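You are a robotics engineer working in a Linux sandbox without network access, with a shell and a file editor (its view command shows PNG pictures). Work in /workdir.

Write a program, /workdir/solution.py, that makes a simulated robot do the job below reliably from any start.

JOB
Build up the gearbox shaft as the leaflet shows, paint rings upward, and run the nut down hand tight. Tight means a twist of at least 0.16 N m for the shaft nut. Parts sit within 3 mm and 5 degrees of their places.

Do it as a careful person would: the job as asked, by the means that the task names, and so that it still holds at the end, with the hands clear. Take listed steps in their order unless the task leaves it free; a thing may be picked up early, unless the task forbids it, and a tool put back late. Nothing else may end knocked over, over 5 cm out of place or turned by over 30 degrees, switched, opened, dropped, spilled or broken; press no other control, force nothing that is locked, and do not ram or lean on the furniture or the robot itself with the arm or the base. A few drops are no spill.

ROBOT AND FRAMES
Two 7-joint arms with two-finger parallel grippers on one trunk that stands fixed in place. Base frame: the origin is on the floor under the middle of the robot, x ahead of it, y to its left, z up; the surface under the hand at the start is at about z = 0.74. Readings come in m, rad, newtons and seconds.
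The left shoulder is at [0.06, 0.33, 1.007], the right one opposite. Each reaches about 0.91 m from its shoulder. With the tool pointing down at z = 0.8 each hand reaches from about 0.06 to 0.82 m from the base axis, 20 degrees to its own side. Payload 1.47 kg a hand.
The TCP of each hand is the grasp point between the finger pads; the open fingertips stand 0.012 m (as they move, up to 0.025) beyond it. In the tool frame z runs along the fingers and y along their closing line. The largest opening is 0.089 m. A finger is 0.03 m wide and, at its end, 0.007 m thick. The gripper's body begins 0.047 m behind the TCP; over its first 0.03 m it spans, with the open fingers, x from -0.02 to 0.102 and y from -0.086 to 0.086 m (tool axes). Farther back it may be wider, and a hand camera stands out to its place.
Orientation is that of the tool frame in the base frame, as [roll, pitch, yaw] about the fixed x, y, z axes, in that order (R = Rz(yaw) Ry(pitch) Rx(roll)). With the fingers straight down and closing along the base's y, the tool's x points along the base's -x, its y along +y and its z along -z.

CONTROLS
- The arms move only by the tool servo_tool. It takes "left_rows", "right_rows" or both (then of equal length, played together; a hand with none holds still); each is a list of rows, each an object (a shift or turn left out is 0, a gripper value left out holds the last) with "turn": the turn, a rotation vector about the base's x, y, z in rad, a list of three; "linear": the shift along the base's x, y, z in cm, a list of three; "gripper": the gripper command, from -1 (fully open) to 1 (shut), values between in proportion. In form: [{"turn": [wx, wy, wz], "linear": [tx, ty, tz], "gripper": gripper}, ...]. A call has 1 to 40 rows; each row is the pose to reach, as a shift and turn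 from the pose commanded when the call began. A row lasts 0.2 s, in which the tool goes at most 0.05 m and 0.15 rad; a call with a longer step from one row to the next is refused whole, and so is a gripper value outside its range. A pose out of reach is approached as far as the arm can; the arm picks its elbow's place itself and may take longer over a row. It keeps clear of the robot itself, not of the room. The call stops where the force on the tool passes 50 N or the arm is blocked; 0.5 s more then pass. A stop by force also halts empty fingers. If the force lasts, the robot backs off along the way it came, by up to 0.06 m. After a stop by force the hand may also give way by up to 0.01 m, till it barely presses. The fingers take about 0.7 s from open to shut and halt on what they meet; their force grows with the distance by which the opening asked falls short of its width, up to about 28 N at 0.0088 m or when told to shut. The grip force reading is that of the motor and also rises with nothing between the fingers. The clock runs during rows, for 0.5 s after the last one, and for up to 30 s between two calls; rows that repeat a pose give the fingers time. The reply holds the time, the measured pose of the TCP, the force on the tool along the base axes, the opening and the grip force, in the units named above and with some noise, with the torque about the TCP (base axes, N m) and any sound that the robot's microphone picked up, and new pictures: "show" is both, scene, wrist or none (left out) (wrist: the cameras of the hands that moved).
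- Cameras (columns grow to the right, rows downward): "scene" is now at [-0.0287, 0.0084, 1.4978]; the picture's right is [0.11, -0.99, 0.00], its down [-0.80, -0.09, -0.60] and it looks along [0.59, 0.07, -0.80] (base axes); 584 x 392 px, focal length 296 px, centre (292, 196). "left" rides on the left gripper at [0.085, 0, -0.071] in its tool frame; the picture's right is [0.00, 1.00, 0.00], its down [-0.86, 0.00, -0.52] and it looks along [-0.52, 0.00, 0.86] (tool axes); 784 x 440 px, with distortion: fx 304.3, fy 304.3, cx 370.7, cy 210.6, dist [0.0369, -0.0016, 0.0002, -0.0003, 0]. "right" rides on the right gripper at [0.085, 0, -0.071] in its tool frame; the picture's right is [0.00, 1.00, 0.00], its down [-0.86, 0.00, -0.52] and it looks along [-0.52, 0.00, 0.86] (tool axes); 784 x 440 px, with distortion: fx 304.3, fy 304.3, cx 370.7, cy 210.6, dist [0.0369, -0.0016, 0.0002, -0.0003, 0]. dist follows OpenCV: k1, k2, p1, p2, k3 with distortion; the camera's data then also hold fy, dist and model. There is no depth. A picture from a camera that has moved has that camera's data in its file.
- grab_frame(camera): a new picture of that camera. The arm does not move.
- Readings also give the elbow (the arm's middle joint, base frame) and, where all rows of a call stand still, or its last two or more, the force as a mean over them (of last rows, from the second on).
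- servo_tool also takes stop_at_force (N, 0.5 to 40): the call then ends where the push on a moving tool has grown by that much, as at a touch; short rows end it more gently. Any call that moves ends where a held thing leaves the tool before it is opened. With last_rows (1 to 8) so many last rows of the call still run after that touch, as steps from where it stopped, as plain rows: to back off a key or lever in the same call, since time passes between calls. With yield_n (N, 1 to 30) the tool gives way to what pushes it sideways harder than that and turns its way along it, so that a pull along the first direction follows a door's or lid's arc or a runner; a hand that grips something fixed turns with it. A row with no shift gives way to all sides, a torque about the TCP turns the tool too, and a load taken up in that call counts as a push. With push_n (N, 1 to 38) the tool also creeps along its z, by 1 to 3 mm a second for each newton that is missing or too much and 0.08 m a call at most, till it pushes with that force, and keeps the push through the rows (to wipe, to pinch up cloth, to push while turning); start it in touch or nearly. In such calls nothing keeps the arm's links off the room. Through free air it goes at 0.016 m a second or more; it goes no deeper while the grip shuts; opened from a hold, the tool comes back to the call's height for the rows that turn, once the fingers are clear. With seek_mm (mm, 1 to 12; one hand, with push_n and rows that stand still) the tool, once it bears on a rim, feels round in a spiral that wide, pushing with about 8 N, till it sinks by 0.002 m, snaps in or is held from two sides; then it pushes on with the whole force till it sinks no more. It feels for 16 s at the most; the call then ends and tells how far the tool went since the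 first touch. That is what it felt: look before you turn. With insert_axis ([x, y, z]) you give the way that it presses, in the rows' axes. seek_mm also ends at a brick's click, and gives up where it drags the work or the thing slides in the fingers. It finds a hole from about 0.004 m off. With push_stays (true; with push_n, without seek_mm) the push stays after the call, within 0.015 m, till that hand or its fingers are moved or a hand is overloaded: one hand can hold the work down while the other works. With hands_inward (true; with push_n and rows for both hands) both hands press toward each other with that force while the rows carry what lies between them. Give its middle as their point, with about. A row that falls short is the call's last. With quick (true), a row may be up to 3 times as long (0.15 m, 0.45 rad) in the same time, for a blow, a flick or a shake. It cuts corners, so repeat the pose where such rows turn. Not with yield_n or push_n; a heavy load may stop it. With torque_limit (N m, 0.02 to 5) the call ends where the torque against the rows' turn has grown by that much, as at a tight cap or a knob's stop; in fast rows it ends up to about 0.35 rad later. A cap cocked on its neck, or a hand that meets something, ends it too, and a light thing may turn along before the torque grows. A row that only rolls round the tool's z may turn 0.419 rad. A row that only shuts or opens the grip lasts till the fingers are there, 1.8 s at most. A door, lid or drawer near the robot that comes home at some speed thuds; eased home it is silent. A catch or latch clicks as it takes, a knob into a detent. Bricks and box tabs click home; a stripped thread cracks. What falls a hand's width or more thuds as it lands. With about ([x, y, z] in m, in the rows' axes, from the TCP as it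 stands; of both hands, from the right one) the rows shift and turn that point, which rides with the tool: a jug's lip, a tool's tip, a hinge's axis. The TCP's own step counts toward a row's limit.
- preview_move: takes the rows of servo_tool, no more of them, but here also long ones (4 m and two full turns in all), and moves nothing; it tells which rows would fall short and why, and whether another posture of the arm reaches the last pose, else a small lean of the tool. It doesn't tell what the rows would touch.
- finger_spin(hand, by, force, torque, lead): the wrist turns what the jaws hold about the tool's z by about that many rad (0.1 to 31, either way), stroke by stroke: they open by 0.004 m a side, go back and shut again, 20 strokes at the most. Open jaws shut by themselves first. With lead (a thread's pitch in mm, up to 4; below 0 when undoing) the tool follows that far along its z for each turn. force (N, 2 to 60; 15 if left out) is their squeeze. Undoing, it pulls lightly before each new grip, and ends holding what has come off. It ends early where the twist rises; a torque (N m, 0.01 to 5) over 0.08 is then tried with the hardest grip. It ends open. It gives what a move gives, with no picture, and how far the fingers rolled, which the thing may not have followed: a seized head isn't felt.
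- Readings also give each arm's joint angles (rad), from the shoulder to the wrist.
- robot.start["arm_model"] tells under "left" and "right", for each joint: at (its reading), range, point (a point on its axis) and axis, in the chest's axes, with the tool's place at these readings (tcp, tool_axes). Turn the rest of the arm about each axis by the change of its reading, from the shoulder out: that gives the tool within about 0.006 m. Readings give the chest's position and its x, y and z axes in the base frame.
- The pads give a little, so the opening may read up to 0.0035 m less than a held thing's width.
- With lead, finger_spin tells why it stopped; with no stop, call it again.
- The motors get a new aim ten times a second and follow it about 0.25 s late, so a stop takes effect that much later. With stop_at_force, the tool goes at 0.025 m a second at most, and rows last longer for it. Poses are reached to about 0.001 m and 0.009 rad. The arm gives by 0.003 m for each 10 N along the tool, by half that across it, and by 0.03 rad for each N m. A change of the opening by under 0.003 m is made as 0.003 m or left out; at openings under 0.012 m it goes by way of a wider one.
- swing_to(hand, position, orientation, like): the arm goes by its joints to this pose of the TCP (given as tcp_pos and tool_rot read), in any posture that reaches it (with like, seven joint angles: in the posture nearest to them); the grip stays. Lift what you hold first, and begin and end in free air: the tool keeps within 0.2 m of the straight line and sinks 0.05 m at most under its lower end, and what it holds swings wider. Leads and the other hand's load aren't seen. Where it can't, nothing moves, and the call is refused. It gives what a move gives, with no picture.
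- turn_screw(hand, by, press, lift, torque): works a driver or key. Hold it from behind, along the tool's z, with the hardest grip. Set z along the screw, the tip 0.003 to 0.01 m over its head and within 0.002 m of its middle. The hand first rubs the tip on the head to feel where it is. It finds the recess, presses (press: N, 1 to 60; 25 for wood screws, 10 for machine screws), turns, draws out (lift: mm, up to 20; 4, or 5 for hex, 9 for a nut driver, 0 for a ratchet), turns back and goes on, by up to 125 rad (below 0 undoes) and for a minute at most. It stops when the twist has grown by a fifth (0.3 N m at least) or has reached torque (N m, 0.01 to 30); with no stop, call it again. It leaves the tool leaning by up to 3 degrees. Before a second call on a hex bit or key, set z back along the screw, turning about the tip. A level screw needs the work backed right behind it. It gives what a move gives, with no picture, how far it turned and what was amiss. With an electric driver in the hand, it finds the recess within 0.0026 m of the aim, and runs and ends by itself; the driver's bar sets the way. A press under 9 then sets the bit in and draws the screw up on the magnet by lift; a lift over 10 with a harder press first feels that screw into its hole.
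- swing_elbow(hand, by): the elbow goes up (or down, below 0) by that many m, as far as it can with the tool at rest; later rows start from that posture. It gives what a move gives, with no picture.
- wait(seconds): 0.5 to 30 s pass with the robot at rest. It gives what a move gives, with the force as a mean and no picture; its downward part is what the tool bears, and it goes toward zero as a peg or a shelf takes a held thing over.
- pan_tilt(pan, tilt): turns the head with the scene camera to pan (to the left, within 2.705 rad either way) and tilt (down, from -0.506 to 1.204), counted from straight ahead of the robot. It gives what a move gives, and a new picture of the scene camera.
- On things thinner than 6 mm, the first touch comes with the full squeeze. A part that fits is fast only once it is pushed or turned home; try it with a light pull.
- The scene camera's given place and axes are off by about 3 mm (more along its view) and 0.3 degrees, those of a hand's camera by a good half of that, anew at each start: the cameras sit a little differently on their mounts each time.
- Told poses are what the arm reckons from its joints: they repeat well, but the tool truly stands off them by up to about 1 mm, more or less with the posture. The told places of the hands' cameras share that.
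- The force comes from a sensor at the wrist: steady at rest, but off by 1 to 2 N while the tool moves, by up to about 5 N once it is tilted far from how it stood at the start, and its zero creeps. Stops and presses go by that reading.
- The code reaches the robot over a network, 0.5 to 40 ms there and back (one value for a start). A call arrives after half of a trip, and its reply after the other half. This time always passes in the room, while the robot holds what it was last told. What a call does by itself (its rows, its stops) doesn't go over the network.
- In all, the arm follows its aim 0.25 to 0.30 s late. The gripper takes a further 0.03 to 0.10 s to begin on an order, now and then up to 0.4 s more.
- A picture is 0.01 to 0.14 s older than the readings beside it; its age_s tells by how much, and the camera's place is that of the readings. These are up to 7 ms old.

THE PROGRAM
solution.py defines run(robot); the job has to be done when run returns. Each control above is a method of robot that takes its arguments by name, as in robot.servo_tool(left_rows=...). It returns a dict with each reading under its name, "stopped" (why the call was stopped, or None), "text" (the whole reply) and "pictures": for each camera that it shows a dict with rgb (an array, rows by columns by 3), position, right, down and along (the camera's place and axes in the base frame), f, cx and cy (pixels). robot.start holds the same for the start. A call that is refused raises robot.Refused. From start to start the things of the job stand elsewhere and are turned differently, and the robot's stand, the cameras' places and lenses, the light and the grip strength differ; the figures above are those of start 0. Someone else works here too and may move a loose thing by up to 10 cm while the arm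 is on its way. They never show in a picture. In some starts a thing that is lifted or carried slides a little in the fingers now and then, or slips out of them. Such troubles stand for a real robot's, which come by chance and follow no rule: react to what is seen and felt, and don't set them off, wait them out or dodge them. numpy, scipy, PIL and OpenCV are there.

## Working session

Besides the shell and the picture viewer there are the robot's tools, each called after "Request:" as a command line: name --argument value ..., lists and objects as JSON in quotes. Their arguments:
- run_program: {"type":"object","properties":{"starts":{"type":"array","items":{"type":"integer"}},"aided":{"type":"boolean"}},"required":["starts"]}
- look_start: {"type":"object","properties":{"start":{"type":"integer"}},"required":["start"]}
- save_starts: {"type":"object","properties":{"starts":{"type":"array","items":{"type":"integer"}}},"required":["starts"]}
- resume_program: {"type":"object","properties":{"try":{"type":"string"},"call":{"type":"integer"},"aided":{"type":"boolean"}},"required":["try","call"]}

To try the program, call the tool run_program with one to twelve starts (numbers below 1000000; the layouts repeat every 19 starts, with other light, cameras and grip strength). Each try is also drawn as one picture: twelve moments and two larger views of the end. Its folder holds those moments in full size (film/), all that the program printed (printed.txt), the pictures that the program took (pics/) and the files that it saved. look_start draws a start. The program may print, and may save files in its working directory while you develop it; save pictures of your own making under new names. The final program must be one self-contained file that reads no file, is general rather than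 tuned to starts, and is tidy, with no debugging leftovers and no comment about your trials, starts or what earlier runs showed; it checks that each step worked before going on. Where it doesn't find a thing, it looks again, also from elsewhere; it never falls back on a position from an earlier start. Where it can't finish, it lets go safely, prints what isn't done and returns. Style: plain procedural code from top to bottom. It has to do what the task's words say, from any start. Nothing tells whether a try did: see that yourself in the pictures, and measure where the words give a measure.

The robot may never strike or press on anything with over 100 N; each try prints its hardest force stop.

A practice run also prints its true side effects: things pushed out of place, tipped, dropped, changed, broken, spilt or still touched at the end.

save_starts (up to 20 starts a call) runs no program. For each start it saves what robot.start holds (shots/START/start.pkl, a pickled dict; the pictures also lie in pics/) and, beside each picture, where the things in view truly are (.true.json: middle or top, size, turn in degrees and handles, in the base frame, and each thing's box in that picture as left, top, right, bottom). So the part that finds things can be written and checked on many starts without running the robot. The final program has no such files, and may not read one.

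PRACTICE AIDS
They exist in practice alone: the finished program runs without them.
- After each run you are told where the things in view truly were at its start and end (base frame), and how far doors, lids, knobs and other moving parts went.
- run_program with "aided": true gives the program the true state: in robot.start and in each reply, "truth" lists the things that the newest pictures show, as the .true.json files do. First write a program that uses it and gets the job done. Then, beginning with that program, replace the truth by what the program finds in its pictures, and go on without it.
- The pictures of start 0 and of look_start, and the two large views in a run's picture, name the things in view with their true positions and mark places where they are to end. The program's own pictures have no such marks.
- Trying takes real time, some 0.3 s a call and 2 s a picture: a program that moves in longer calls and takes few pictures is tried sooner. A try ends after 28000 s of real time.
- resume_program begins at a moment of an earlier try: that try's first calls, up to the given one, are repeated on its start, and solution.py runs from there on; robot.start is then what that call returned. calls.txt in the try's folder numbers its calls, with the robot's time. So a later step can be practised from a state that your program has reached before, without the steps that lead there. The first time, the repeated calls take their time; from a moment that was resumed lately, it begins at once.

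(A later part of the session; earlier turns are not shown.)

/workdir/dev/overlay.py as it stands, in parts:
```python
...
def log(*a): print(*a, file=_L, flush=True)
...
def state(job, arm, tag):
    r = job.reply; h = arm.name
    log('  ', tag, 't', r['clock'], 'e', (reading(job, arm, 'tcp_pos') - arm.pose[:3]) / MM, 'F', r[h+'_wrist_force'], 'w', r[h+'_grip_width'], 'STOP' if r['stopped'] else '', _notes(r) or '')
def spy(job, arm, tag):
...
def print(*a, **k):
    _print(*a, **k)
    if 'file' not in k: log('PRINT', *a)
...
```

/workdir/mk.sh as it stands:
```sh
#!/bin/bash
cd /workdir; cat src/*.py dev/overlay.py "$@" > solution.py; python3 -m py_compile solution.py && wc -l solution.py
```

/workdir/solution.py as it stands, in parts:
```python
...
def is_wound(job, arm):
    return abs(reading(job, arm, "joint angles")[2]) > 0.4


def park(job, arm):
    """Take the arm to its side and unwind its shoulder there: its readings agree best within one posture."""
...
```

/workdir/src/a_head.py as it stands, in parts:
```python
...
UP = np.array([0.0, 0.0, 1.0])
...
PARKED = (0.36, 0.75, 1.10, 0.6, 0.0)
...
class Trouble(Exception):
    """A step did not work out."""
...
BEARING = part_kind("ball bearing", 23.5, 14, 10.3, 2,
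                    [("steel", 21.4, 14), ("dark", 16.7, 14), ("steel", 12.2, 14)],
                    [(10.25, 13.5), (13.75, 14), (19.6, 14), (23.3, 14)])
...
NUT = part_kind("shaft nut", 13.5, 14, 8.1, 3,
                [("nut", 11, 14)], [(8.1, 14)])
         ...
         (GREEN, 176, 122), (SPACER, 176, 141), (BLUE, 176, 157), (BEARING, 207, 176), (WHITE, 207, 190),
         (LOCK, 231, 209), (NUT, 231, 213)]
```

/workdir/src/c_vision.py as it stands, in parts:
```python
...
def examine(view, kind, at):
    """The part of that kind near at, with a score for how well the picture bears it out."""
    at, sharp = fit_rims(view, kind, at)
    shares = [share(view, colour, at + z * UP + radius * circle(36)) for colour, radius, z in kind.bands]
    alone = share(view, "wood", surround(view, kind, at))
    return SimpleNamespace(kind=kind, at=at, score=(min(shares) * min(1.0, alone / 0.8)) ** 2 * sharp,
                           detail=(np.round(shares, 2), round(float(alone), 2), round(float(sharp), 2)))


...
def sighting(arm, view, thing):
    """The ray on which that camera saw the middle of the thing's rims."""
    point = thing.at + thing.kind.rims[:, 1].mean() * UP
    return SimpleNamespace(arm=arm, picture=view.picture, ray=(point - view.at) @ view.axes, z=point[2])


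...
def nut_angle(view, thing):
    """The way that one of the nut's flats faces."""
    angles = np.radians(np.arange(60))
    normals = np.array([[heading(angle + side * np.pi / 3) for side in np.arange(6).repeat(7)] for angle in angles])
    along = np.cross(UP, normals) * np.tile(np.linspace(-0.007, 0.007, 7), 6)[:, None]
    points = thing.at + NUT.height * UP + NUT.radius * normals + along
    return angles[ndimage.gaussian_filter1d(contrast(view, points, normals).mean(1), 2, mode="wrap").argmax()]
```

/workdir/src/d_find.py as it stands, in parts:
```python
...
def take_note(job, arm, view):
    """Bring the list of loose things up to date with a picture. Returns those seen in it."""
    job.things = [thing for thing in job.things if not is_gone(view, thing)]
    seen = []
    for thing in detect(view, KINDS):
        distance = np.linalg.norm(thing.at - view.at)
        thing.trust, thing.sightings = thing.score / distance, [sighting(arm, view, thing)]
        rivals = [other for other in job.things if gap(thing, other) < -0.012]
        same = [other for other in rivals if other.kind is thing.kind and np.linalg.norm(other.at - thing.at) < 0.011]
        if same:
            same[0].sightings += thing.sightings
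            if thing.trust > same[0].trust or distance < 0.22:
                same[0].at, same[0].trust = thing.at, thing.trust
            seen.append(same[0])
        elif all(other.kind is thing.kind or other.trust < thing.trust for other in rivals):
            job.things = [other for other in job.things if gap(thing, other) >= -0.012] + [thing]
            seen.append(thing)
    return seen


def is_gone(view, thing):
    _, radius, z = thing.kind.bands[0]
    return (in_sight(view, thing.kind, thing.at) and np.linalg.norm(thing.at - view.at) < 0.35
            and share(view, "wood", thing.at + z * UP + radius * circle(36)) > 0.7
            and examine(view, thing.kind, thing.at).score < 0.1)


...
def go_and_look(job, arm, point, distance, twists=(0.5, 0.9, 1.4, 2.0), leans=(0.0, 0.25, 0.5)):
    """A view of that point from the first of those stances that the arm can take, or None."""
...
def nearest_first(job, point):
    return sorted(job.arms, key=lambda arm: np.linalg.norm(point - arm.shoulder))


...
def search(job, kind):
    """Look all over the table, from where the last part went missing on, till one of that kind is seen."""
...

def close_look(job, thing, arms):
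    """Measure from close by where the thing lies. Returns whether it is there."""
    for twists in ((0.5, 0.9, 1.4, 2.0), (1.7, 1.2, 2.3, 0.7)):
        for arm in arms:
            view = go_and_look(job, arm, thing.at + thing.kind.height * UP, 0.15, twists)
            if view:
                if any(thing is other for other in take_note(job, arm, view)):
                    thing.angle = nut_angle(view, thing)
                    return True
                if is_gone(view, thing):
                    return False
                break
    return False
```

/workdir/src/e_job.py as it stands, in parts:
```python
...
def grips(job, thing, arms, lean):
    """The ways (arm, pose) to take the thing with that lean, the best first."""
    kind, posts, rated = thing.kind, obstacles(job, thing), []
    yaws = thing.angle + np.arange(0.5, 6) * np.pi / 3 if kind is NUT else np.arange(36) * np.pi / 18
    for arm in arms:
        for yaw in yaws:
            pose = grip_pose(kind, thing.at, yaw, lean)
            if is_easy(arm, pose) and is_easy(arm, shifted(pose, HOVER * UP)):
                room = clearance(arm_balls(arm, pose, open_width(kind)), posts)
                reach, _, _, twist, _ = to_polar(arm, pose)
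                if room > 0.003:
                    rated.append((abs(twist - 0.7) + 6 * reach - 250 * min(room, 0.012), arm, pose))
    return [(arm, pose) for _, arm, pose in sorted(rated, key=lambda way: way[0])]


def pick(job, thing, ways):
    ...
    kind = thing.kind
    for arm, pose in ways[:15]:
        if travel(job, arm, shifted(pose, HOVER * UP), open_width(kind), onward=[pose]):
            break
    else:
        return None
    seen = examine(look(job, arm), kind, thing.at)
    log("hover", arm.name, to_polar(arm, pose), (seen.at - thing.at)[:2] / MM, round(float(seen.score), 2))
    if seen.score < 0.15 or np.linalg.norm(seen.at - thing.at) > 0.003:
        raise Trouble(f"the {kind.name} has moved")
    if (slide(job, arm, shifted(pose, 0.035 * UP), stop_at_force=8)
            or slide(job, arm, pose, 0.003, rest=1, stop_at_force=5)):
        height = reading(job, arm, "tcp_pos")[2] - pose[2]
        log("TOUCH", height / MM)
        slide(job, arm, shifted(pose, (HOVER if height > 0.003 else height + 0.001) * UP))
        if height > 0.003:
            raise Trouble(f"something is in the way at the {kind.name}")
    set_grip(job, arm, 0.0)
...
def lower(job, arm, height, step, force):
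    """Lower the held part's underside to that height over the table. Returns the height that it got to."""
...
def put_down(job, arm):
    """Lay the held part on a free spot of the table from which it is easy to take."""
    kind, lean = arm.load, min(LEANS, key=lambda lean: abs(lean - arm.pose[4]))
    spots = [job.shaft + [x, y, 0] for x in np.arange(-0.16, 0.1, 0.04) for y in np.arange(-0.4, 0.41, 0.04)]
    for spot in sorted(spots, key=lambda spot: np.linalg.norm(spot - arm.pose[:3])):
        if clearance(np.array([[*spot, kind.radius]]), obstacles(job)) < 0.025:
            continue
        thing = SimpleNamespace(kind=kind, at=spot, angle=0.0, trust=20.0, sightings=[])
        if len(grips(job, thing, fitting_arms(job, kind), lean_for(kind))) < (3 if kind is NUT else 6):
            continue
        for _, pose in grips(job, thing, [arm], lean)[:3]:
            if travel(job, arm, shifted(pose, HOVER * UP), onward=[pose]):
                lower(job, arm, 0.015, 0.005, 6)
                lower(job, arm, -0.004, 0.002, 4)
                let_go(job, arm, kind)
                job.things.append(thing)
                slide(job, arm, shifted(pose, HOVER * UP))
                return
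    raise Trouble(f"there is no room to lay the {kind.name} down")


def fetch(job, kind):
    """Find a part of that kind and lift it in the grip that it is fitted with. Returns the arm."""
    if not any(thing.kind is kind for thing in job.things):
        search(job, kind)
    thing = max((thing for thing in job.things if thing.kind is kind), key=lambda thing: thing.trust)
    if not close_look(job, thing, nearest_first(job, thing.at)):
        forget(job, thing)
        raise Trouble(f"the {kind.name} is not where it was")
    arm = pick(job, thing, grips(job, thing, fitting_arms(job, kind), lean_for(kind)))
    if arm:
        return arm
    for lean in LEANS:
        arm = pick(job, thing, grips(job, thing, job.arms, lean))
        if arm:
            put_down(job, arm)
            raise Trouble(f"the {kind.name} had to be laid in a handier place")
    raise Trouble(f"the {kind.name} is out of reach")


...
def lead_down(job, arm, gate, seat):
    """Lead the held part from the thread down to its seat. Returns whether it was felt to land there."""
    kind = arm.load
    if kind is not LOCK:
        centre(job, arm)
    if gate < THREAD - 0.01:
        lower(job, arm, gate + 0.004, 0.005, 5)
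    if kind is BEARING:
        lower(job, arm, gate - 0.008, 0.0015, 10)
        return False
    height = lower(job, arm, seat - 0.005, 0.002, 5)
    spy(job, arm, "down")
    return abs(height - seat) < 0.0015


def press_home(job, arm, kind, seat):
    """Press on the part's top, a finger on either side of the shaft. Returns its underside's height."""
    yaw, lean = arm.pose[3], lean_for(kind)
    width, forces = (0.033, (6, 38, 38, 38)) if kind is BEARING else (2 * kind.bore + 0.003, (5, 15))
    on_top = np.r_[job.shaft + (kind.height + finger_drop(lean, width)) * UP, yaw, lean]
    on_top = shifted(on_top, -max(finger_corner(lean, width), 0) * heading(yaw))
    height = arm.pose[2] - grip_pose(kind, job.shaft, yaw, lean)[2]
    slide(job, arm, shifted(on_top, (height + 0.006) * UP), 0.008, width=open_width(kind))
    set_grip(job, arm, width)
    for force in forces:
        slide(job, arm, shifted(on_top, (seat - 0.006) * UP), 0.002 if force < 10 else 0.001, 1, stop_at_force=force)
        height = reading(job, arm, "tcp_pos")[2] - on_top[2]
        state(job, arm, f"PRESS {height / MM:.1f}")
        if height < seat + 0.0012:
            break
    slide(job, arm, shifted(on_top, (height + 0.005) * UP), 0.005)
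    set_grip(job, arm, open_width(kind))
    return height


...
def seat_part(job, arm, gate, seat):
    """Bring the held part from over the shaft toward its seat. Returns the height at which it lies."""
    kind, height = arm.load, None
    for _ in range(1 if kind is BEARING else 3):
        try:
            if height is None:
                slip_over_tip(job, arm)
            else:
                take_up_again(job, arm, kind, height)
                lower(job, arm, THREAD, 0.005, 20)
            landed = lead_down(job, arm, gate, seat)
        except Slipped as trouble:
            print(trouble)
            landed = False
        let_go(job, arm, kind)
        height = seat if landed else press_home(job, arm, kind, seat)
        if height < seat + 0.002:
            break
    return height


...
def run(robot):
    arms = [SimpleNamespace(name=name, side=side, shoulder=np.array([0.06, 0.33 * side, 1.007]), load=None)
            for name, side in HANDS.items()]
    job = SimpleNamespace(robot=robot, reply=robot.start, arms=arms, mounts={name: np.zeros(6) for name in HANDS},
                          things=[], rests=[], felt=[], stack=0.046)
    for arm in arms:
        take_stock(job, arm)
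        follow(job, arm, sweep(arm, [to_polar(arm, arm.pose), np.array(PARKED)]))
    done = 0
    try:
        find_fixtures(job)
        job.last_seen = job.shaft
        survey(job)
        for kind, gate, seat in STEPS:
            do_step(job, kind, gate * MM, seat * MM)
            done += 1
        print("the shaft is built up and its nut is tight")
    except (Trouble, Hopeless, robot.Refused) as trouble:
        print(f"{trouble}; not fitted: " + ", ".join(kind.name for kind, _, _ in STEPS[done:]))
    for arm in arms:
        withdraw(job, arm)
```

```bash
cd /workdir && cat > dev/stats.py <<'EOF'
import sys,re,glob
from collections import defaultdict
L=defaultdict(list);O=defaultdict(list);F=[]
for f in sorted(sum([glob.glob(f'runs/{r}_*/log.txt') for r in sys.argv[1:]],[])):
    s=f.split('start')[1].split('/')[0]
    for l in open(f):
        m=re.match(r'STEP (.*?) ([\d.]+) t',l)
        if m: key=(float(m[2]),m[1])
        m=re.search(r'lower (\d+): ([\d.]+)',l)
        if m and abs(int(m[1])-key[0]+5)<.6: L[key].append(round(float(m[2])-key[0],1))
        m=re.search(r'spy over off \[(.*?)\] tilt (\d+)',l)
        if m:
            v=[float(x) for x in m[1].split()]
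            if max(map(abs,v))>1.6 or int(m[2])>1: print(s,key,'over',v,'tilt',m[2])
        m=re.search(r'centre (\S+) play (\S+)',l)
        if m and (abs(float(m[1]))>2 or abs(float(m[2]))>.7): print(s,key,l.strip())
for k in L: print(k,L[k])
EOF
python3 dev/stats.py 016; grep -B3 -A3 "fell short" runs/016_start2/log.txt | cut -c1-200; sed -n 100,125p runs/016_start2/calls.txt | tr '\n' ';'
```

```text
10 (46.0, 'thrust washer') centre -2.94 play 0.06
16 (157.0, 'blue gear') over [2.5, 0.93, 0.33] tilt 0
16 (213.0, 'shaft nut') over [-2.1, 0.4, 0.05] tilt 0
17 (46.0, 'thrust washer') centre -2.12 play -0.19
4 (46.0, 'thrust washer') centre -2.03 play 0.02
4 (70.0, 'synchro ring') over [-0.41, 0.29, -1.64] tilt 0
4 (70.0, 'shift sleeve') over [1.88, 0.9, -0.08] tilt 0
4 (190.0, 'white gear') over [-0.52, 0.5, -3.42] tilt 0
5 (46.0, 'thrust washer') centre -2.18 play 0.18
5 (70.0, 'synchro ring') over [2.42, 0.4, -0.54] tilt 1
7 (46.0, 'thrust washer') over [0.06, -0.25, -2.37] tilt 0
7 (50.0, 'red gear') over [0.07, -0.48, -5.8] tilt 1
(46.0, 'thrust washer') [1.4, 1.7, 2.6, 2.2, 1.8, 1.6, 1.9, 1.5]
(50.0, 'needle bearing') [67.5, 0.4, -0.1, -0.1, -0.5, -0.6, 0.1, -0.7]
(50.0, 'red gear') [0.3, 0.0, 0.0, -0.2, 16.1, 5.6, 0.5]
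(70.0, 'synchro ring') [1.8, 0.4, -0.1, 1.1, 1.2, 0.0, 0.4]
(78.0, 'synchro hub') [0.4, -0.3, -0.5, 0.1, -0.4, 0.1]
(70.0, 'shift sleeve') [0.2, -0.3, 0.2, 0.0, -0.1]
(90.0, 'synchro ring') [2.4, 1.9, 2.4, 2.2, 2.8]
(90.0, 'needle bearing') [-0.8, 0.4, 1.0, -0.6]
(90.0, 'yellow gear') [-0.6, 0.3, 0.7, 0.0]
(118.0, 'thrust washer') [0.5, -0.1, 0.1, 0.1]
(122.0, 'green gear') [-0.4, 0.6, -0.4, 0.1]
(141.0, 'spacer tube') [-0.2, -0.5, 0.0, -0.5]
(157.0, 'blue gear') [-0.2, -0.4, -0.1, -0.1]
(190.0, 'white gear') [-0.5, 0.8, 2.5, -0.1]
(209.0, 'lock washer') [0.8, 0.1, -0.3, -0.1]
   gripped t 154.5 e [-0.86 -0.2   0.12] F [0.0, 0.4, 0.3] w 0.0317  
SLIP needle bearing [  9.78 147.63  60.21] 156.2 ng left the tool; the commanded pose is now the measured one
PRINT the needle bearing slipped out of the fingers
PRINT the arm fell short
hover left [ 0.73 -0.39  0.78  5.62  0.75] [-0.3  0.3] 1.62
   gripped t 207.6 e [ 0.15  0.24 -0.38] F [-0.3, 0.4, 0.4] w 0.0317  
   spy over off [ 0.55 -0.04  0.08] tilt 0 [243. 271.]
100 144.9 s grab_frame;101 145.6 s preview_move;102 147.6 s servo_tool;103 147.6 s grab_frame;104 149.6 s servo_tool;105 152.7 s servo_tool;106 154.5 s servo_tool;107 156.2 s servo_tool;108 156.2 s preview_move;109 161.3 s servo_tool;110 161.4 s preview_move;111 166.9 s servo_tool;112 168.2 s servo_tool;113 168.2 s preview_move;114 168.2 s preview_move;115 168.3 s preview_move;116 173.8 s servo_tool;117 173.8 s preview_move;118 180.2 s servo_tool;119 180.2 s grab_frame;120 181.1 s preview_move;121 188.6 s servo_tool;122 192.3 s servo_tool;123 200.7 s servo_tool;124 200.7 s grab_frame;125 202.7 s servo_tool;
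```

```bash
cd /workdir && grep -H -B2 "SLIP\|slipped" runs/01[0-3]_*/log.txt runs/016_start4/log.txt | grep -v "PRINT\|hover\|^--" | cut -c1-150; grep -A7 " 100[0-9]\.[0-9] s" runs/016_start4/calls.txt | head -12 | tr '\n' ';'
```

```text
runs/011_start0/log.txt-   gripped t 158.7 e [-0.08 -0.48 -0.08] F [-0.9, 0.7, 0.5] w 0.0525  
runs/013_start2/log.txt-   gripped t 90.1 e [-0.23  0.13 -0.13] F [-0.3, 0.3, 0.1] w 0.0456  
runs/013_start2/log.txt:SLIP ball bearing [-109.06  409.03   68.78] 91.7 ng left the tool; the commanded pose is now the measured one
runs/016_start4/log.txt-   gripped t 995.4 e [-0.07  0.11  0.45] F [-0.6, 0.4, 1.1] w 0.0269  
runs/016_start4/log.txt:SLIP shaft nut [-78.43 471.7  324.17] 1005.8 ng left the tool; the commanded pose is now the measured one
546 1005.8 s servo_tool;547 1005.8 s preview_move;548 1007.3 s servo_tool;549 1007.3 s grab_frame;550 1007.7 s preview_move;551 1009.5 s servo_tool;552 1009.5 s grab_frame;553 1010.0 s preview_move;554 1011.1 s servo_tool;555 1011.1 s grab_frame;556 1013.1 s servo_tool;557 1016.3 s servo_tool;
```

```bash
cd /workdir && grep -H -B3 -A1 "slipped" runs/01[0-2]_*/log.txt | cut -c1-130; sed -n 538,546p runs/016_start4/calls.txt | tr '\n' ';'; grep -A3 "STEP shaft nut" runs/016_start4/log.txt | cut -c1-130;  grep -A3 "SLIP" runs/016_start4/log.txt | cut -c1-130; for s in 4 7 16; do echo $s; grep -h "spy over\|spy down" runs/016_start$s/log.txt | awk '{gsub(/[\[\]]/," "); printf "%s(%s,%s) ", substr($2,1,1),$4,$6}'; echo; done
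```

```text
runs/011_start0/log.txt-STEP white gear 190.0 t 139.2
runs/011_start0/log.txt-hover white gear left [0.53 0.26 0.77 0.79 0.75] [-1.15 -0.8   0.  ] 1.109628 (array([0.99, 1.  ], dtype=f
runs/011_start0/log.txt-   gripped t 158.7 e [-0.08 -0.48 -0.08] F [-0.9, 0.7, 0.5] w 0.0525  
runs/011_start0/log.txt:PRINT the white gear slipped out of the fingers
runs/011_start0/log.txt-hover white gear left [ 0.54 -0.09  0.77  0.61  0.75] [-1.1  -0.65  0.  ] 0.72561413 (array([0.7, 1. ], dt
538 987.0 s servo_tool;539 988.5 s servo_tool;540 988.5 s grab_frame;541 990.5 s servo_tool;542 993.6 s servo_tool;543 995.4 s servo_tool;544 997.3 s servo_tool;545 997.4 s preview_move;546 1005.8 s servo_tool;STEP shaft nut 213.0 t 969.9 real 974 call 531
hover left [ 0.68 -1.21  0.77  0.7   0.  ] [-0.65  0.65] 1.82
   gripped t 995.4 e [-0.07  0.11  0.45] F [-0.6, 0.4, 1.1] w 0.0269  
SLIP shaft nut [-78.43 471.7  324.17] 1005.8 ng left the tool; the commanded pose is now the measured one
SLIP shaft nut [-78.43 471.7  324.17] 1005.8 ng left the tool; the commanded pose is now the measured one
PRINT the shaft nut slipped out of the fingers
hover left [0.4  0.48 0.77 0.67 0.  ] [0.3  0.45] 2.57
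   gripped t 1017.8 e [-0.26  0.07 -0.35] F [-0.5, 0.2, 1.1] w 0.0269  
4
o(0.37,-0.77) d(0.07,0.23) o(-0.68,0.48) d(-1.48,0.48) o(-0.29,-1.) d(0.01,0.2) o(-0.41,-1.64) d(-0.11,-1.14) o(0.27,-0.52) d(-1.33,-0.12) o(1.88,-0.08) d(1.28,-0.18) o(-0.33,0.16) d(-0.03,0.56) o(0.3,-0.32) d(0.,-41.02) o(-0.55,-0.65) d(-1.15,-0.65) o(0.66,-0.27) d(0.26,-0.07) o(0.13,0.82) d(0.83,0.92) o(-0.62,-0.08) d(-0.72,0.02) o(1.18,-0.27) d(1.18,-0.37) o(0.08,-0.07) o(-0.52,-3.42) d(0.18,-3.02) o(-0.59,-0.52) d(-0.89,0.28) o(-0.3,0.35) d(0.5,0.15) 
7
o(0.06,-2.37) d(0.06,-1.87) o(-0.76,-0.82) d(-0.66,-0.12) o(0.07,-5.8) d(-1.63,-5.6) o(-0.11,0.16) d(0.19,-0.04) o(-0.6,0.48) d(-1.,-0.12) o(0.62,0.22) d(-0.98,0.12) o(-0.41,-0.04) d(-0.81,-22.84) o(-0.81,0.18) d(-0.71,0.58) o(-1.3,-0.15) d(-1.3,0.05) o(0.36,-0.77) d(0.76,-0.07) o(-0.78,0.32) d(-0.98,0.42) o(-0.15,0.62) d(-0.05,0.52) o(0.57,0.33) d(0.07,0.63) o(-0.43,0.03) o(0.87,0.08) d(0.27,-0.42) o(1.38,0.28) d(1.48,0.08) o(0.5,0.65) d(0.3,0.05) 
16
o(-0.11,-0.37) d(-0.41,-0.67) o(0.4,-0.72) d(-0.4,-0.42) o(-0.48,-0.7) d(-0.68,-0.) o(1.53,-0.64) d(1.83,-0.44) o(-1.2,0.08) d(-1.7,0.28) o(1.21,0.32) d(1.01,-0.18) o(-0.19,0.66) d(-0.19,-22.44) o(0.25,1.18) d(-1.15,-39.22) o(0.08,0.35) d(-0.72,0.65) o(0.69,-0.97) d(-0.61,-0.47) o(0.54,0.62) d(-0.06,0.92) o(0.39,0.52) d(0.29,0.22) o(2.5,0.33) d(2.1,-0.27) o(0.3,-0.17) o(-0.1,0.38) d(-0.6,-0.02) o(1.29,0.08) d(1.29,-0.82) o(-2.1,0.05) d(-2.1,-0.35) 
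```

```bash
cd /workdir && python3 - <<'EOF'
def sub(f,a,b):
    s=open(f).read();assert s.count(a)==1,(f,a,s.count(a));open(f,'w').write(s.replace(a,b))
E='src/e_job.py';D='src/d_find.py';A='src/a_head.py'
s=open(D).read()
s=s[:s.index('def close_look')]+'''def close_look(job, thing):
    """Measure from as close as the hands can get where the thing lies. Returns whether it is there."""
    misses = 0
    for distance in (0.15, 0.2, 0.26, 0.33):
        for twists in ((0.5, 0.9, 1.4, 2.0), (1.7, 1.2, 2.3, 0.7)):
            for arm in nearest_first(job, thing.at):
                view = go_and_look(job, arm, thing.at + thing.kind.height * UP, distance, twists)
                if view:
                    if any(thing is other for other in take_note(job, arm, view)):
                        thing.angle = nut_angle(view, thing)
                        return True
                    misses += 1
                    if misses > 1 or is_gone(view, thing):
                        return False
                    break
    return False
'''
open(D,'w').write(s)
sub(D,"thing.trust, thing.sightings = thing.score / distance, [sighting(arm, view, thing)]","thing.trust, thing.sightings, thing.doubted = thing.score / distance, [sighting(arm, view, thing)], False")
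sub(E,"trust=20.0, sightings=[])","trust=20.0, sightings=[], doubted=False)")
sub(E,"close_look(job, thing, nearest_first(job, thing.at))","close_look(job, thing)")
sub(E,'''    if seen.score < 0.15 or np.linalg.norm(seen.at - thing.at) > 0.003:
        raise Trouble(f"the {kind.name} has moved")''','''    if (seen.score < 0.15 or np.linalg.norm(seen.at - thing.at) > 0.003) and not thing.doubted:
        thing.doubted = True
        raise Trouble(f"the {kind.name} may have moved")''')
sub(E,'''Returns the arm."""
    if not any''','''Returns the arm."""
    for arm in job.arms:
        if is_wound(job, arm):
            park(job, arm)
    if not any''')
sub(E,"np.array(PARKED)]))\n    done","np.array(PARKED)]))\n        park(job, arm)\n    done")
sub(E,"abs(twist - 0.7)","abs(twist - (np.pi if kind is NUT else 0.7))")
sub(E,'''    width, forces = (0.033, (6, 38, 38, 38)) if kind is BEARING else (2 * kind.bore + 0.003, (5, 15))
''','''    width, forces = 2 * kind.bore + (0.003 if kind.bore < 0.02 else -0.002), (5, 15)
    if kind is BEARING:
        width, forces = 0.033, (6, 38, 38, 38, 38)
''')
sub(E,'''    height = lower(job, arm, seat - 0.005, 0.002, 5)
    spy''','''    for force in (5, 8, 10):
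        height = lower(job, arm, seat - 0.005, 0.002, force)
        if height < seat + 0.007:
            break
    spy''')
sub(E,'''    kind, height = arm.load, None
    for _ in range(1 if''','''    kind, height, lowest = arm.load, None, 0.0
    for _ in range(1 if''')
sub(E,'''            landed = lead_down(job, arm, gate, seat)
''','''            landed, lowest = lead_down(job, arm, gate, seat), seat
''')
sub(E,"height = seat if landed else press_home(job, arm, kind, seat)","height = seat if landed else max(lowest, press_home(job, arm, kind, seat))")
sub(A,"(NUT, 231, 213)","(NUT, 231, 214)")
sub('dev/overlay.py',"'w', r[h+'_grip_width'],","'w', r[h+'_grip_width'], 'j3', r[h+'_joint angles'][2],")
EOF
cat > final.sh <<'EOF'
#!/bin/bash
cd /workdir; cat src/*.py | grep -v -E '^\s+(log|state|spy)\(' > solution.py; python3 -m py_compile solution.py && wc -l solution.py
EOF
chmod +x final.sh
python3 - <<'EOF'
s=open('/workdir/src/c_vision.py').read()
s=s.replace(''' ** 2 * sharp,
                           detail=(np.round(shares, 2), round(float(alone), 2), round(float(sharp), 2)))''',' ** 2 * sharp)')
open('/workdir/src/c_vision.py','w').write(s)
EOF
./final.sh; ./mk.sh
```

```text
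1124 solution.py
1195 solution.py
```

Request:
run_program --starts '[2,5,8,10,6,9,11,12,13,18]' --aided true

```text
start 2: the program ran to its end; ended at 1056 s after 556 calls; force stops 1, the hardest at 51 N; side effects: none; picture: runs/020_start2/film.png
truly, at the start (base frame, m): thrust washer middle [0.458, 0.122, 0.754], turned -71.0 degrees; needle bearing middle [0.647, 0.149, 0.754], turned -66.0 degrees; red-ringed gear middle [0.745, 0.148, 0.754], turned 92.0 degrees; brass synchro ring middle [0.569, -0.429, 0.744], turned -167.0 degrees; synchro hub middle [0.49, 0.005, 0.746], turned -73.0 degrees; shift sleeve middle [0.659, -0.369, 0.752], turned -8.0 degrees; brass synchro ring middle [0.621, 0.448, 0.744], turned -119.0 degrees; needle bearing middle [0.738, 0.049, 0.754], turned -156.0 degrees; yellow-ringed gear middle [0.693, -0.245, 0.754], turned 143.0 degrees; thrust washer middle [0.487, -0.127, 0.754], turned -85.0 degrees; green-ringed gear middle [0.683, 0.303, 0.749], turned 150.0 degrees; spacer tube middle [0.492, -0.333, 0.748], turned 50.0 degrees; blue-ringed gear middle [0.703, -0.117, 0.749], turned 33.0 degrees; ball bearing middle [0.528, 0.409, 0.747], turned -144.0 degrees; white-ringed gear middle [0.564, 0.281, 0.749], turned -177.0 degrees; dark lock washer middle [0.578, -0.244, 0.754], turned -111.0 degrees
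truly, at the end (base frame, m): red-ringed gear middle [0.635, 0.0, 0.804], turned 71.0 degrees; shift sleeve middle [0.635, 0.0, 0.822], turned 23.0 degrees; yellow-ringed gear middle [0.635, 0.0, 0.844], turned 170.0 degrees; green-ringed gear middle [0.635, 0.0, 0.871], turned 108.0 degrees; spacer tube middle [0.635, 0.0, 0.889], turned 91.0 degrees; blue-ringed gear middle [0.635, 0.0, 0.906], turned 12.0 degrees; ball bearing middle [0.635, 0.001, 0.947], turned 135.0 degrees; white-ringed gear middle [0.564, 0.281, 0.749], turned -177.0 degrees; dark lock washer middle [0.578, -0.244, 0.754], turned -111.0 degrees; shaft nut middle [0.486, 0.229, 0.747], turned -128.0 degrees
the needle bearing is out of reach
the needle bearing had to be laid in a handier place
the ball bearing slipped out of the fingers
the ball bearing does not go down to its seat; not fitted: ball bearing, white gear, lock washer, shaft nut

start 5: the program ran to its end; ended at 1308 s after 630 calls; force stops 0; side effects: none; picture: runs/020_start5/film.png
truly, at the start (base frame, m): thrust washer middle [0.49, 0.036, 0.754], turned -83.0 degrees; needle bearing middle [0.531, -0.128, 0.754], turned 31.0 degrees; red-ringed gear middle [0.719, 0.116, 0.754], turned -178.0 degrees; brass synchro ring middle [0.553, -0.495, 0.744], turned 105.0 degrees; synchro hub middle [0.604, 0.209, 0.746], turned 9.0 degrees; shift sleeve middle [0.66, -0.463, 0.752], turned 9.0 degrees; brass synchro ring middle [0.512, 0.171, 0.744], turned -43.0 degrees; needle bearing middle [0.791, -0.061, 0.754], turned -155.0 degrees; yellow-ringed gear middle [0.687, -0.223, 0.754], turned 108.0 degrees; thrust washer middle [0.578, -0.252, 0.754], turned -93.0 degrees; green-ringed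 gear middle [0.63, 0.409, 0.749], turned 46.0 degrees; spacer tube middle [0.465, -0.272, 0.748], turned 167.0 degrees; blue-ringed gear middle [0.759, 0.028, 0.749], turned -88.0 degrees; ball bearing middle [0.48, 0.337, 0.747], turned 131.0 degrees; white-ringed gear middle [0.532, -0.053, 0.749], turned 74.0 degrees; dark lock washer middle [0.583, -0.329, 0.754], turned -83.0 degrees
truly, at the end (base frame, m): red-ringed gear middle [0.635, -0.1, 0.804], turned 164.0 degrees; shift sleeve middle [0.635, -0.1, 0.822], turned 42.0 degrees; yellow-ringed gear middle [0.636, -0.1, 0.844], turned 49.0 degrees; green-ringed gear middle [0.635, -0.1, 0.871], turned -13.0 degrees; spacer tube middle [0.635, -0.099, 0.889], turned -170.0 degrees; blue-ringed gear middle [0.635, -0.1, 0.906], turned -106.0 degrees; ball bearing middle [0.635, -0.1, 0.923], turned 74.0 degrees; white-ringed gear middle [0.635, -0.1, 0.939], turned 76.0 degrees; shaft nut middle [0.635, -0.1, 0.961], turned 52.0 degrees
the synchro ring slipped out of the fingers
the ball bearing slipped out of the fingers
the shaft nut may have moved
the shaft is built up and its nut is tight

start 8: the program ran to its end; ended at 989 s after 515 calls; force stops 2, the hardest at 51 N; side effects: none; picture: runs/020_start8/film.png
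truly, at the start (base frame, m): thrust washer middle [0.53, 0.1, 0.754], turned -83.0 degrees; needle bearing middle [0.788, 0.046, 0.754], turned 76.0 degrees; red-ringed gear middle [0.575, 0.235, 0.754], turned -85.0 degrees; brass synchro ring middle [0.618, -0.477, 0.744], turned 80.0 degrees; synchro hub middle [0.769, -0.036, 0.746], turned 6.0 degrees; shift sleeve middle [0.506, -0.102, 0.752], turned -120.0 degrees; brass synchro ring middle [0.479, 0.322, 0.744], turned 113.0 degrees; needle bearing middle [0.648, 0.105, 0.754], turned -21.0 degrees; yellow-ringed gear middle [0.617, -0.305, 0.754], turned -28.0 degrees; thrust washer middle [0.599, -0.202, 0.754], turned -64.0 degrees; green-ringed gear middle [0.762, 0.128, 0.749], turned 60.0 degrees; spacer tube middle [0.502, -0.46, 0.748], turned 8.0 degrees; blue-ringed gear middle [0.724, -0.208, 0.749], turned -3.0 degrees; ball bearing middle [0.721, 0.254, 0.747], turned 71.0 degrees; white-ringed gear middle [0.455, 0.222, 0.749], turned -15.0 degrees; dark lock washer middle [0.464, -0.224, 0.754], turned -113.0 degrees
truly, at the end (base frame, m): red-ringed gear middle [0.634, -0.05, 0.804], turned -130.0 degrees; shift sleeve middle [0.635, -0.05, 0.822], turned -112.0 degrees; yellow-ringed gear middle [0.635, -0.05, 0.844], turned 10.0 degrees; green-ringed gear middle [0.635, -0.049, 0.871], turned 36.0 degrees; spacer tube middle [0.635, -0.05, 0.889], turned 66.0 degrees; blue-ringed gear middle [0.635, -0.05, 0.906], turned 23.0 degrees; ball bearing middle [0.636, -0.05, 0.945], turned 31.0 degrees; white-ringed gear middle [0.455, 0.222, 0.749], turned -15.0 degrees; dark lock washer middle [0.464, -0.224, 0.754], turned -113.0 degrees; shaft nut middle [0.442, 0.015, 0.747],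 turned 147.0 degrees
the arm fell short
the ball bearing does not go down to its seat; not fitted: ball bearing, white gear, lock washer, shaft nut

start 10: the program ran to its end; ended at 704 s after 430 calls; force stops 0; side effects: none; picture: runs/020_start10/film.png
truly, at the start (base frame, m): thrust washer middle [0.417, 0.26, 0.754], turned -88.0 degrees; needle bearing middle [0.695, 0.044, 0.754], turned -92.0 degrees; red-ringed gear middle [0.638, 0.482, 0.754], turned -20.0 degrees; brass synchro ring middle [0.57, -0.3, 0.744], turned -74.0 degrees; synchro hub middle [0.785, 0.436, 0.746], turned 110.0 degrees; shift sleeve middle [0.606, -0.188, 0.752], turned -161.0 degrees; brass synchro ring middle [0.535, 0.549, 0.744], turned 77.0 degrees; needle bearing middle [0.49, 0.418, 0.754], turned 90.0 degrees; yellow-ringed gear middle [0.706, -0.063, 0.754], turned -100.0 degrees; thrust washer middle [0.453, -0.04, 0.754], turned -87.0 degrees; green-ringed gear middle [0.709, 0.184, 0.749], turned 77.0 degrees; spacer tube middle [0.467, -0.285, 0.748], turned -60.0 degrees; blue-ringed gear middle [0.552, -0.052, 0.749], turned -172.0 degrees; ball bearing middle [0.502, 0.35, 0.747], turned -94.0 degrees; white-ringed gear middle [0.455, 0.142, 0.749], turned 58.0 degrees; dark lock washer middle [0.491, -0.146, 0.754], turned -82.0 degrees
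truly, at the end (base frame, m): red-ringed gear middle [0.585, 0.099, 0.804], turned -69.0 degrees; shift sleeve middle [0.585, 0.1, 0.822], turned -50.0 degrees; brass synchro ring middle [0.585, 0.1, 0.834], turned 17.0 degrees; needle bearing middle [0.518, 0.46, 0.756], turned 50.0 degrees; yellow-ringed gear middle [0.706, -0.063, 0.754], turned -100.0 degrees; thrust washer middle [0.453, -0.04, 0.754], turned -87.0 degrees; green-ringed gear middle [0.709, 0.184, 0.749], turned 77.0 degrees; spacer tube middle [0.467, -0.285, 0.748], turned -60.0 degrees; blue-ringed gear middle [0.552, -0.052, 0.749], turned -172.0 degrees; ball bearing middle [0.502, 0.35, 0.747], turned -94.0 degrees; white-ringed gear middle [0.455, 0.142, 0.749], turned 58.0 degrees; dark lock washer middle [0.491, -0.146, 0.754], turned -82.0 degrees; shaft nut middle [0.47, 0.063, 0.747], turned -100.0 degrees
the needle bearing slipped out of the fingers
the needle bearing may have moved
the fingers missed the needle bearing
the needle bearing is not where it was
the needle bearing is not where it was
the needle bearing is not where it was
the fingers missed the needle bearing
the needle bearing may have moved
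the fingers missed the needle bearing
the needle bearing is not where it was
the needle bearing may have moved
the needle bearing could not be fitted; not fitted: needle bearing, yellow gear, thrust washer, green gear, spacer tube, blue gear, ball bearing, white gear, lock washer, shaft nut

start 6: the program ran to its end; ended at 1256 s after 595 calls; force stops 0; side effects: none; picture: runs/020_start6/film.png
truly, at the start (base frame, m): thrust washer middle [0.461, 0.073, 0.754], turned -77.0 degrees; needle bearing middle [0.684, -0.384, 0.754], turned -73.0 degrees; red-ringed gear middle [0.53, 0.185, 0.754], turned 0.0 degrees; brass synchro ring middle [0.512, -0.398, 0.744], turned -52.0 degrees; synchro hub middle [0.707, 0.008, 0.746], turned -105.0 degrees; shift sleeve middle [0.805, -0.367, 0.752], turned -35.0 degrees; brass synchro ring middle [0.453, 0.298, 0.744], turned 156.0 degrees; needle bearing middle [0.453, -0.021, 0.754], turned 79.0 degrees; yellow-ringed gear middle [0.692, -0.23, 0.754], turned -118.0 degrees; thrust washer middle [0.485, -0.187, 0.754], turned -76.0 degrees; green-ringed gear middle [0.788, 0.25, 0.749], turned 73.0 degrees; spacer tube middle [0.411, -0.189, 0.748], turned 148.0 degrees; blue-ringed gear middle [0.679, 0.107, 0.749], turned 64.0 degrees; ball bearing middle [0.586, 0.362, 0.747], turned 83.0 degrees; white-ringed gear middle [0.43, 0.187, 0.749], turned 122.0 degrees; dark lock washer middle [0.444, -0.284, 0.754], turned -80.0 degrees
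truly, at the end (base frame, m): red-ringed gear middle [0.584, -0.05, 0.804], turned -38.0 degrees; brass synchro ring middle [0.586, -0.05, 0.834], turned -20.0 degrees; shift sleeve middle [0.585, -0.05, 0.822], turned -6.0 degrees; yellow-ringed gear middle [0.585, -0.05, 0.844], turned -166.0 degrees; green-ringed gear middle [0.585, -0.05, 0.871], turned 45.0 degrees; spacer tube middle [0.585, -0.05, 0.889], turned 167.0 degrees; blue-ringed gear middle [0.585, -0.05, 0.906], turned 37.0 degrees; ball bearing middle [0.584, -0.049, 0.923], turned 30.0 degrees; white-ringed gear middle [0.585, -0.05, 0.939], turned 97.0 degrees; shaft nut middle [0.585, -0.05, 0.961], turned -62.0 degrees
the fingers missed the ball bearing
the ball bearing is not where it was
the shaft is built up and its nut is tight

start 9: the program ran to its end; ended at 1332 s after 629 calls; force stops 0; side effects: none; picture: runs/020_start9/film.png
truly, at the start (base frame, m): thrust washer middle [0.462, 0.25, 0.754], turned -96.0 degrees; needle bearing middle [0.712, 0.212, 0.754], turned -58.0 degrees; red-ringed gear middle [0.71, 0.374, 0.754], turned 104.0 degrees; brass synchro ring middle [0.418, -0.289, 0.744], turned 171.0 degrees; synchro hub middle [0.703, 0.052, 0.746], turned -34.0 degrees; shift sleeve middle [0.511, -0.315, 0.752], turned 10.0 degrees; brass synchro ring middle [0.602, 0.495, 0.744], turned 58.0 degrees; needle bearing middle [0.464, 0.052, 0.754], turned -10.0 degrees; yellow-ringed gear middle [0.703, -0.116, 0.754], turned 118.0 degrees; thrust washer middle [0.558, -0.074, 0.754], turned -60.0 degrees; green-ringed gear middle [0.526, 0.341, 0.749], turned -104.0 degrees; spacer tube middle [0.435, -0.116, 0.748], turned 17.0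 degrees; blue-ringed gear middle [0.693, -0.255, 0.749], turned -106.0 degrees; ball bearing middle [0.599, 0.187, 0.747], turned -139.0 degrees; white-ringed gear middle [0.389, 0.158, 0.749], turned -15.0 degrees; dark lock washer middle [0.435, -0.208, 0.754], turned -92.0 degrees
truly, at the end (base frame, m): red-ringed gear middle [0.584, 0.05, 0.804], turned 65.0 degrees; shift sleeve middle [0.585, 0.051, 0.822], turned 48.0 degrees; brass synchro ring middle [0.584, 0.049, 0.834], turned 17.0 degrees; yellow-ringed gear middle [0.584, 0.05, 0.844], turned 109.0 degrees; green-ringed gear middle [0.585, 0.05, 0.871], turned 166.0 degrees; spacer tube middle [0.585, 0.05, 0.889], turned 33.0 degrees; blue-ringed gear middle [0.585, 0.05, 0.906], turned -59.0 degrees; ball bearing middle [0.584, 0.051, 0.923], turned -150.0 degrees; white-ringed gear middle [0.585, 0.05, 0.939], turned -24.0 degrees; shaft nut middle [0.585, 0.05, 0.961], turned 6.0 degrees
the fingers missed the needle bearing
the needle bearing is not where it was
the shaft is built up and its nut is tight

start 11: the program ran to its end; ended at 736 s after 421 calls; force stops 0; side effects: gb needle b on the floor; picture: runs/020_start11/film.png
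truly, at the start (base frame, m): thrust washer middle [0.394, 0.169, 0.754], turned -88.0 degrees; needle bearing middle [0.685, -0.061, 0.754], turned -133.0 degrees; red-ringed gear middle [0.4, 0.412, 0.754], turned 52.0 degrees; brass synchro ring middle [0.343, -0.24, 0.744], turned 90.0 degrees; synchro hub middle [0.672, 0.053, 0.746], turned -95.0 degrees; shift sleeve middle [0.698, -0.399, 0.752], turned 155.0 degrees; brass synchro ring middle [0.556, 0.452, 0.744], turned 99.0 degrees; needle bearing middle [0.577, 0.356, 0.754], turned 159.0 degrees; yellow-ringed gear middle [0.471, -0.378, 0.754], turned -77.0 degrees; thrust washer middle [0.44, -0.17, 0.754], turned -109.0 degrees; green-ringed gear middle [0.567, 0.244, 0.749], turned -5.0 degrees; spacer tube middle [0.371, -0.408, 0.748], turned -159.0 degrees; blue-ringed gear middle [0.553, -0.201, 0.749], turned 168.0 degrees; ball bearing middle [0.468, 0.276, 0.747], turned 39.0 degrees; white-ringed gear middle [0.421, -0.053, 0.749], turned -180.0 degrees; dark lock washer middle [0.467, -0.255, 0.754], turned -78.0 degrees
truly, at the end (base frame, m): red-ringed gear middle [0.535, 0.0, 0.804], turned -4.0 degrees; brass synchro ring middle [0.536, 0.0, 0.834], turned 126.0 degrees; synchro hub middle [0.535, 0.0, 0.824], turned -48.0 degrees; shift sleeve middle [0.535, 0.0, 0.822], turned -149.0 degrees; yellow-ringed gear middle [0.471, -0.378, 0.754], turned -77.0 degrees; thrust washer middle [0.44, -0.17, 0.754], turned -109.0 degrees; green-ringed gear middle [0.567, 0.244, 0.749], turned -5.0 degrees; spacer tube middle [0.371, -0.408, 0.748], turned -159.0 degrees; blue-ringed gear middle [0.553, -0.201, 0.749], turned 168.0 degrees; ball bearing middle [0.468, 0.276, 0.747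], turned 39.0 degrees; white-ringed gear middle [0.421, -0.053, 0.749], turned -180.0 degrees; dark lock washer middle [0.467, -0.255, 0.754], turned -78.0 degrees; shaft nut middle [0.358, 0.097, 0.747], turned 122.0 degrees
the needle bearing slipped out of the fingers
no needle bearing is in sight; not fitted: needle bearing, yellow gear, thrust washer, green gear, spacer tube, blue gear, ball bearing, white gear, lock washer, shaft nut

start 12: the program ran to its end; ended at 1243 s after 599 calls; force stops 1, the hardest at 51 N; side effects: none; picture: runs/020_start12/film.png
truly, at the start (base frame, m): thrust washer middle [0.501, 0.065, 0.754], turned -59.0 degrees; needle bearing middle [0.554, -0.433, 0.754], turned 164.0 degrees; red-ringed gear middle [0.54, 0.177, 0.754], turned 164.0 degrees; brass synchro ring middle [0.474, -0.438, 0.744], turned 31.0 degrees; synchro hub middle [0.726, -0.11, 0.746], turned 90.0 degrees; shift sleeve middle [0.533, -0.593, 0.752], turned 149.0 degrees; brass synchro ring middle [0.403, 0.211, 0.744], turned 172.0 degrees; needle bearing middle [0.462, -0.15, 0.754], turned 79.0 degrees; yellow-ringed gear middle [0.672, -0.394, 0.754], turned 3.0 degrees; thrust washer middle [0.516, -0.273, 0.754], turned -76.0 degrees; green-ringed gear middle [0.701, 0.089, 0.749], turned -40.0 degrees; spacer tube middle [0.439, -0.226, 0.748], turned 13.0 degrees; blue-ringed gear middle [0.613, -0.268, 0.749], turned 59.0 degrees; ball bearing middle [0.602, 0.306, 0.747], turned -169.0 degrees; white-ringed gear middle [0.717, 0.21, 0.749], turned 172.0 degrees; dark lock washer middle [0.425, -0.309, 0.754], turned -101.0 degrees
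truly, at the end (base frame, m): red-ringed gear middle [0.585, -0.1, 0.804], turned 134.0 degrees; brass synchro ring middle [0.585, -0.1, 0.834], turned 69.0 degrees; shift sleeve middle [0.586, -0.1, 0.822], turned -166.0 degrees; yellow-ringed gear middle [0.585, -0.1, 0.844], turned 32.0 degrees; green-ringed gear middle [0.585, -0.099, 0.871], turned -71.0 degrees; spacer tube middle [0.585, -0.099, 0.889], turned 29.0 degrees; blue-ringed gear middle [0.585, -0.1, 0.906], turned 83.0 degrees; ball bearing middle [0.585, -0.1, 0.923], turned 143.0 degrees; white-ringed gear middle [0.585, -0.1, 0.939], turned 131.0 degrees; dark lock washer middle [0.584, -0.1, 0.951], turned -66.0 degrees; shaft nut middle [0.585, -0.1, 0.961], turned -6.0 degrees
the shaft is built up and its nut is tight

start 13: the program ran to its end; ended at 1252 s after 614 calls; force stops 0; side effects: none; picture: runs/020_start13/film.png
truly, at the start (base frame, m): thrust washer middle [0.483, 0.24, 0.754], turned -116.0 degrees; needle bearing middle [0.65, 0.133, 0.754], turned -85.0 degrees; red-ringed gear middle [0.479, 0.373, 0.754], turned -105.0 degrees; brass synchro ring middle [0.608, -0.21, 0.744], turned 175.0 degrees; synchro hub middle [0.587, -0.079, 0.746], turned 151.0 degrees; shift sleeve middle [0.35, 0.038, 0.752], turned 89.0 degrees; brass synchro ring middle [0.366, 0.38, 0.744], turned 7.0 degrees; needle bearing middle [0.42, 0.023, 0.754], turned -74.0 degrees; yellow-ringed gear middle [0.456, -0.273, 0.754], turned -24.0 degrees; thrust washer middle [0.388, -0.063, 0.754], turned -59.0 degrees; green-ringed gear middle [0.593, 0.269, 0.749], turned 155.0 degrees; spacer tube middle [0.414, 0.093, 0.748], turned -94.0 degrees; blue-ringed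 gear middle [0.704, -0.23, 0.749], turned -61.0 degrees; ball bearing middle [0.702, 0.426, 0.747], turned 153.0 degrees; white-ringed gear middle [0.34, 0.28, 0.749], turned 44.0 degrees; dark lock washer middle [0.445, -0.161, 0.754], turned -86.0 degrees
truly, at the end (base frame, m): red-ringed gear middle [0.534, 0.1, 0.804], turned -162.0 degrees; shift sleeve middle [0.535, 0.1, 0.822], turned 102.0 degrees; yellow-ringed gear middle [0.534, 0.1, 0.844], turned 19.0 degrees; green-ringed gear middle [0.535, 0.1, 0.871], turned 27.0 degrees; blue-ringed gear middle [0.535, 0.101, 0.906], turned -18.0 degrees; ball bearing middle [0.535, 0.1, 0.923], turned 105.0 degrees; white-ringed gear middle [0.535, 0.1, 0.939], turned 7.0 degrees; dark lock washer middle [0.534, 0.1, 0.951], turned -53.0 degrees; shaft nut middle [0.535, 0.1, 0.961], turned 4.0 degrees
the thrust washer is not where it was
the thrust washer may have moved
the lock washer may have moved
the shaft is built up and its nut is tight

start 18: the program ran to its end; ended at 939 s after 502 calls; force stops 2, the hardest at 51 N; side effects: none; picture: runs/020_start18/film.png
truly, at the start (base frame, m): thrust washer middle [0.477, 0.18, 0.754], turned -113.0 degrees; needle bearing middle [0.731, -0.105, 0.754], turned -175.0 degrees; red-ringed gear middle [0.702, 0.348, 0.754], turned 97.0 degrees; brass synchro ring middle [0.601, -0.449, 0.744], turned -139.0 degrees; synchro hub middle [0.736, 0.087, 0.746], turned 16.0 degrees; shift sleeve middle [0.699, -0.21, 0.752], turned -174.0 degrees; brass synchro ring middle [0.456, 0.392, 0.744], turned 22.0 degrees; needle bearing middle [0.432, -0.063, 0.754], turned -176.0 degrees; yellow-ringed gear middle [0.722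, -0.331, 0.754], turned 160.0 degrees; thrust washer middle [0.492, -0.137, 0.754], turned -81.0 degrees; green-ringed gear middle [0.72, 0.201, 0.749], turned 153.0 degrees; spacer tube middle [0.529, -0.262, 0.748], turned -26.0 degrees; blue-ringed gear middle [0.423, 0.064, 0.749], turned 119.0 degrees; ball bearing middle [0.38, 0.237, 0.747], turned 89.0 degrees; white-ringed gear middle [0.519, 0.306, 0.749], turned -20.0 degrees; dark lock washer middle [0.447, -0.238, 0.754], turned -124.0 degrees
truly, at the end (base frame, m): red-ringed gear middle [0.584, 0.0, 0.804], turned 53.0 degrees; shift sleeve middle [0.585, 0.0, 0.822], turned -140.0 degrees; yellow-ringed gear middle [0.584, 0.0, 0.844], turned -157.0 degrees; green-ringed gear middle [0.585, 0.0, 0.871], turned 120.0 degrees; spacer tube middle [0.585, 0.0, 0.889], turned 7.0 degrees; blue-ringed gear middle [0.585, 0.0, 0.906], turned 116.0 degrees; ball bearing middle [0.586, 0.0, 0.945], turned 60.0 degrees; white-ringed gear middle [0.519, 0.306, 0.749], turned -20.0 degrees; dark lock washer middle [0.447, -0.238, 0.754], turned -124.0 degrees; shaft nut middle [0.494, 0.103, 0.747], turned 166.0 degrees
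the thrust washer may have moved
the ball bearing does not go down to its seat; not fitted: ball bearing, white gear, lock washer, shaft nut
```

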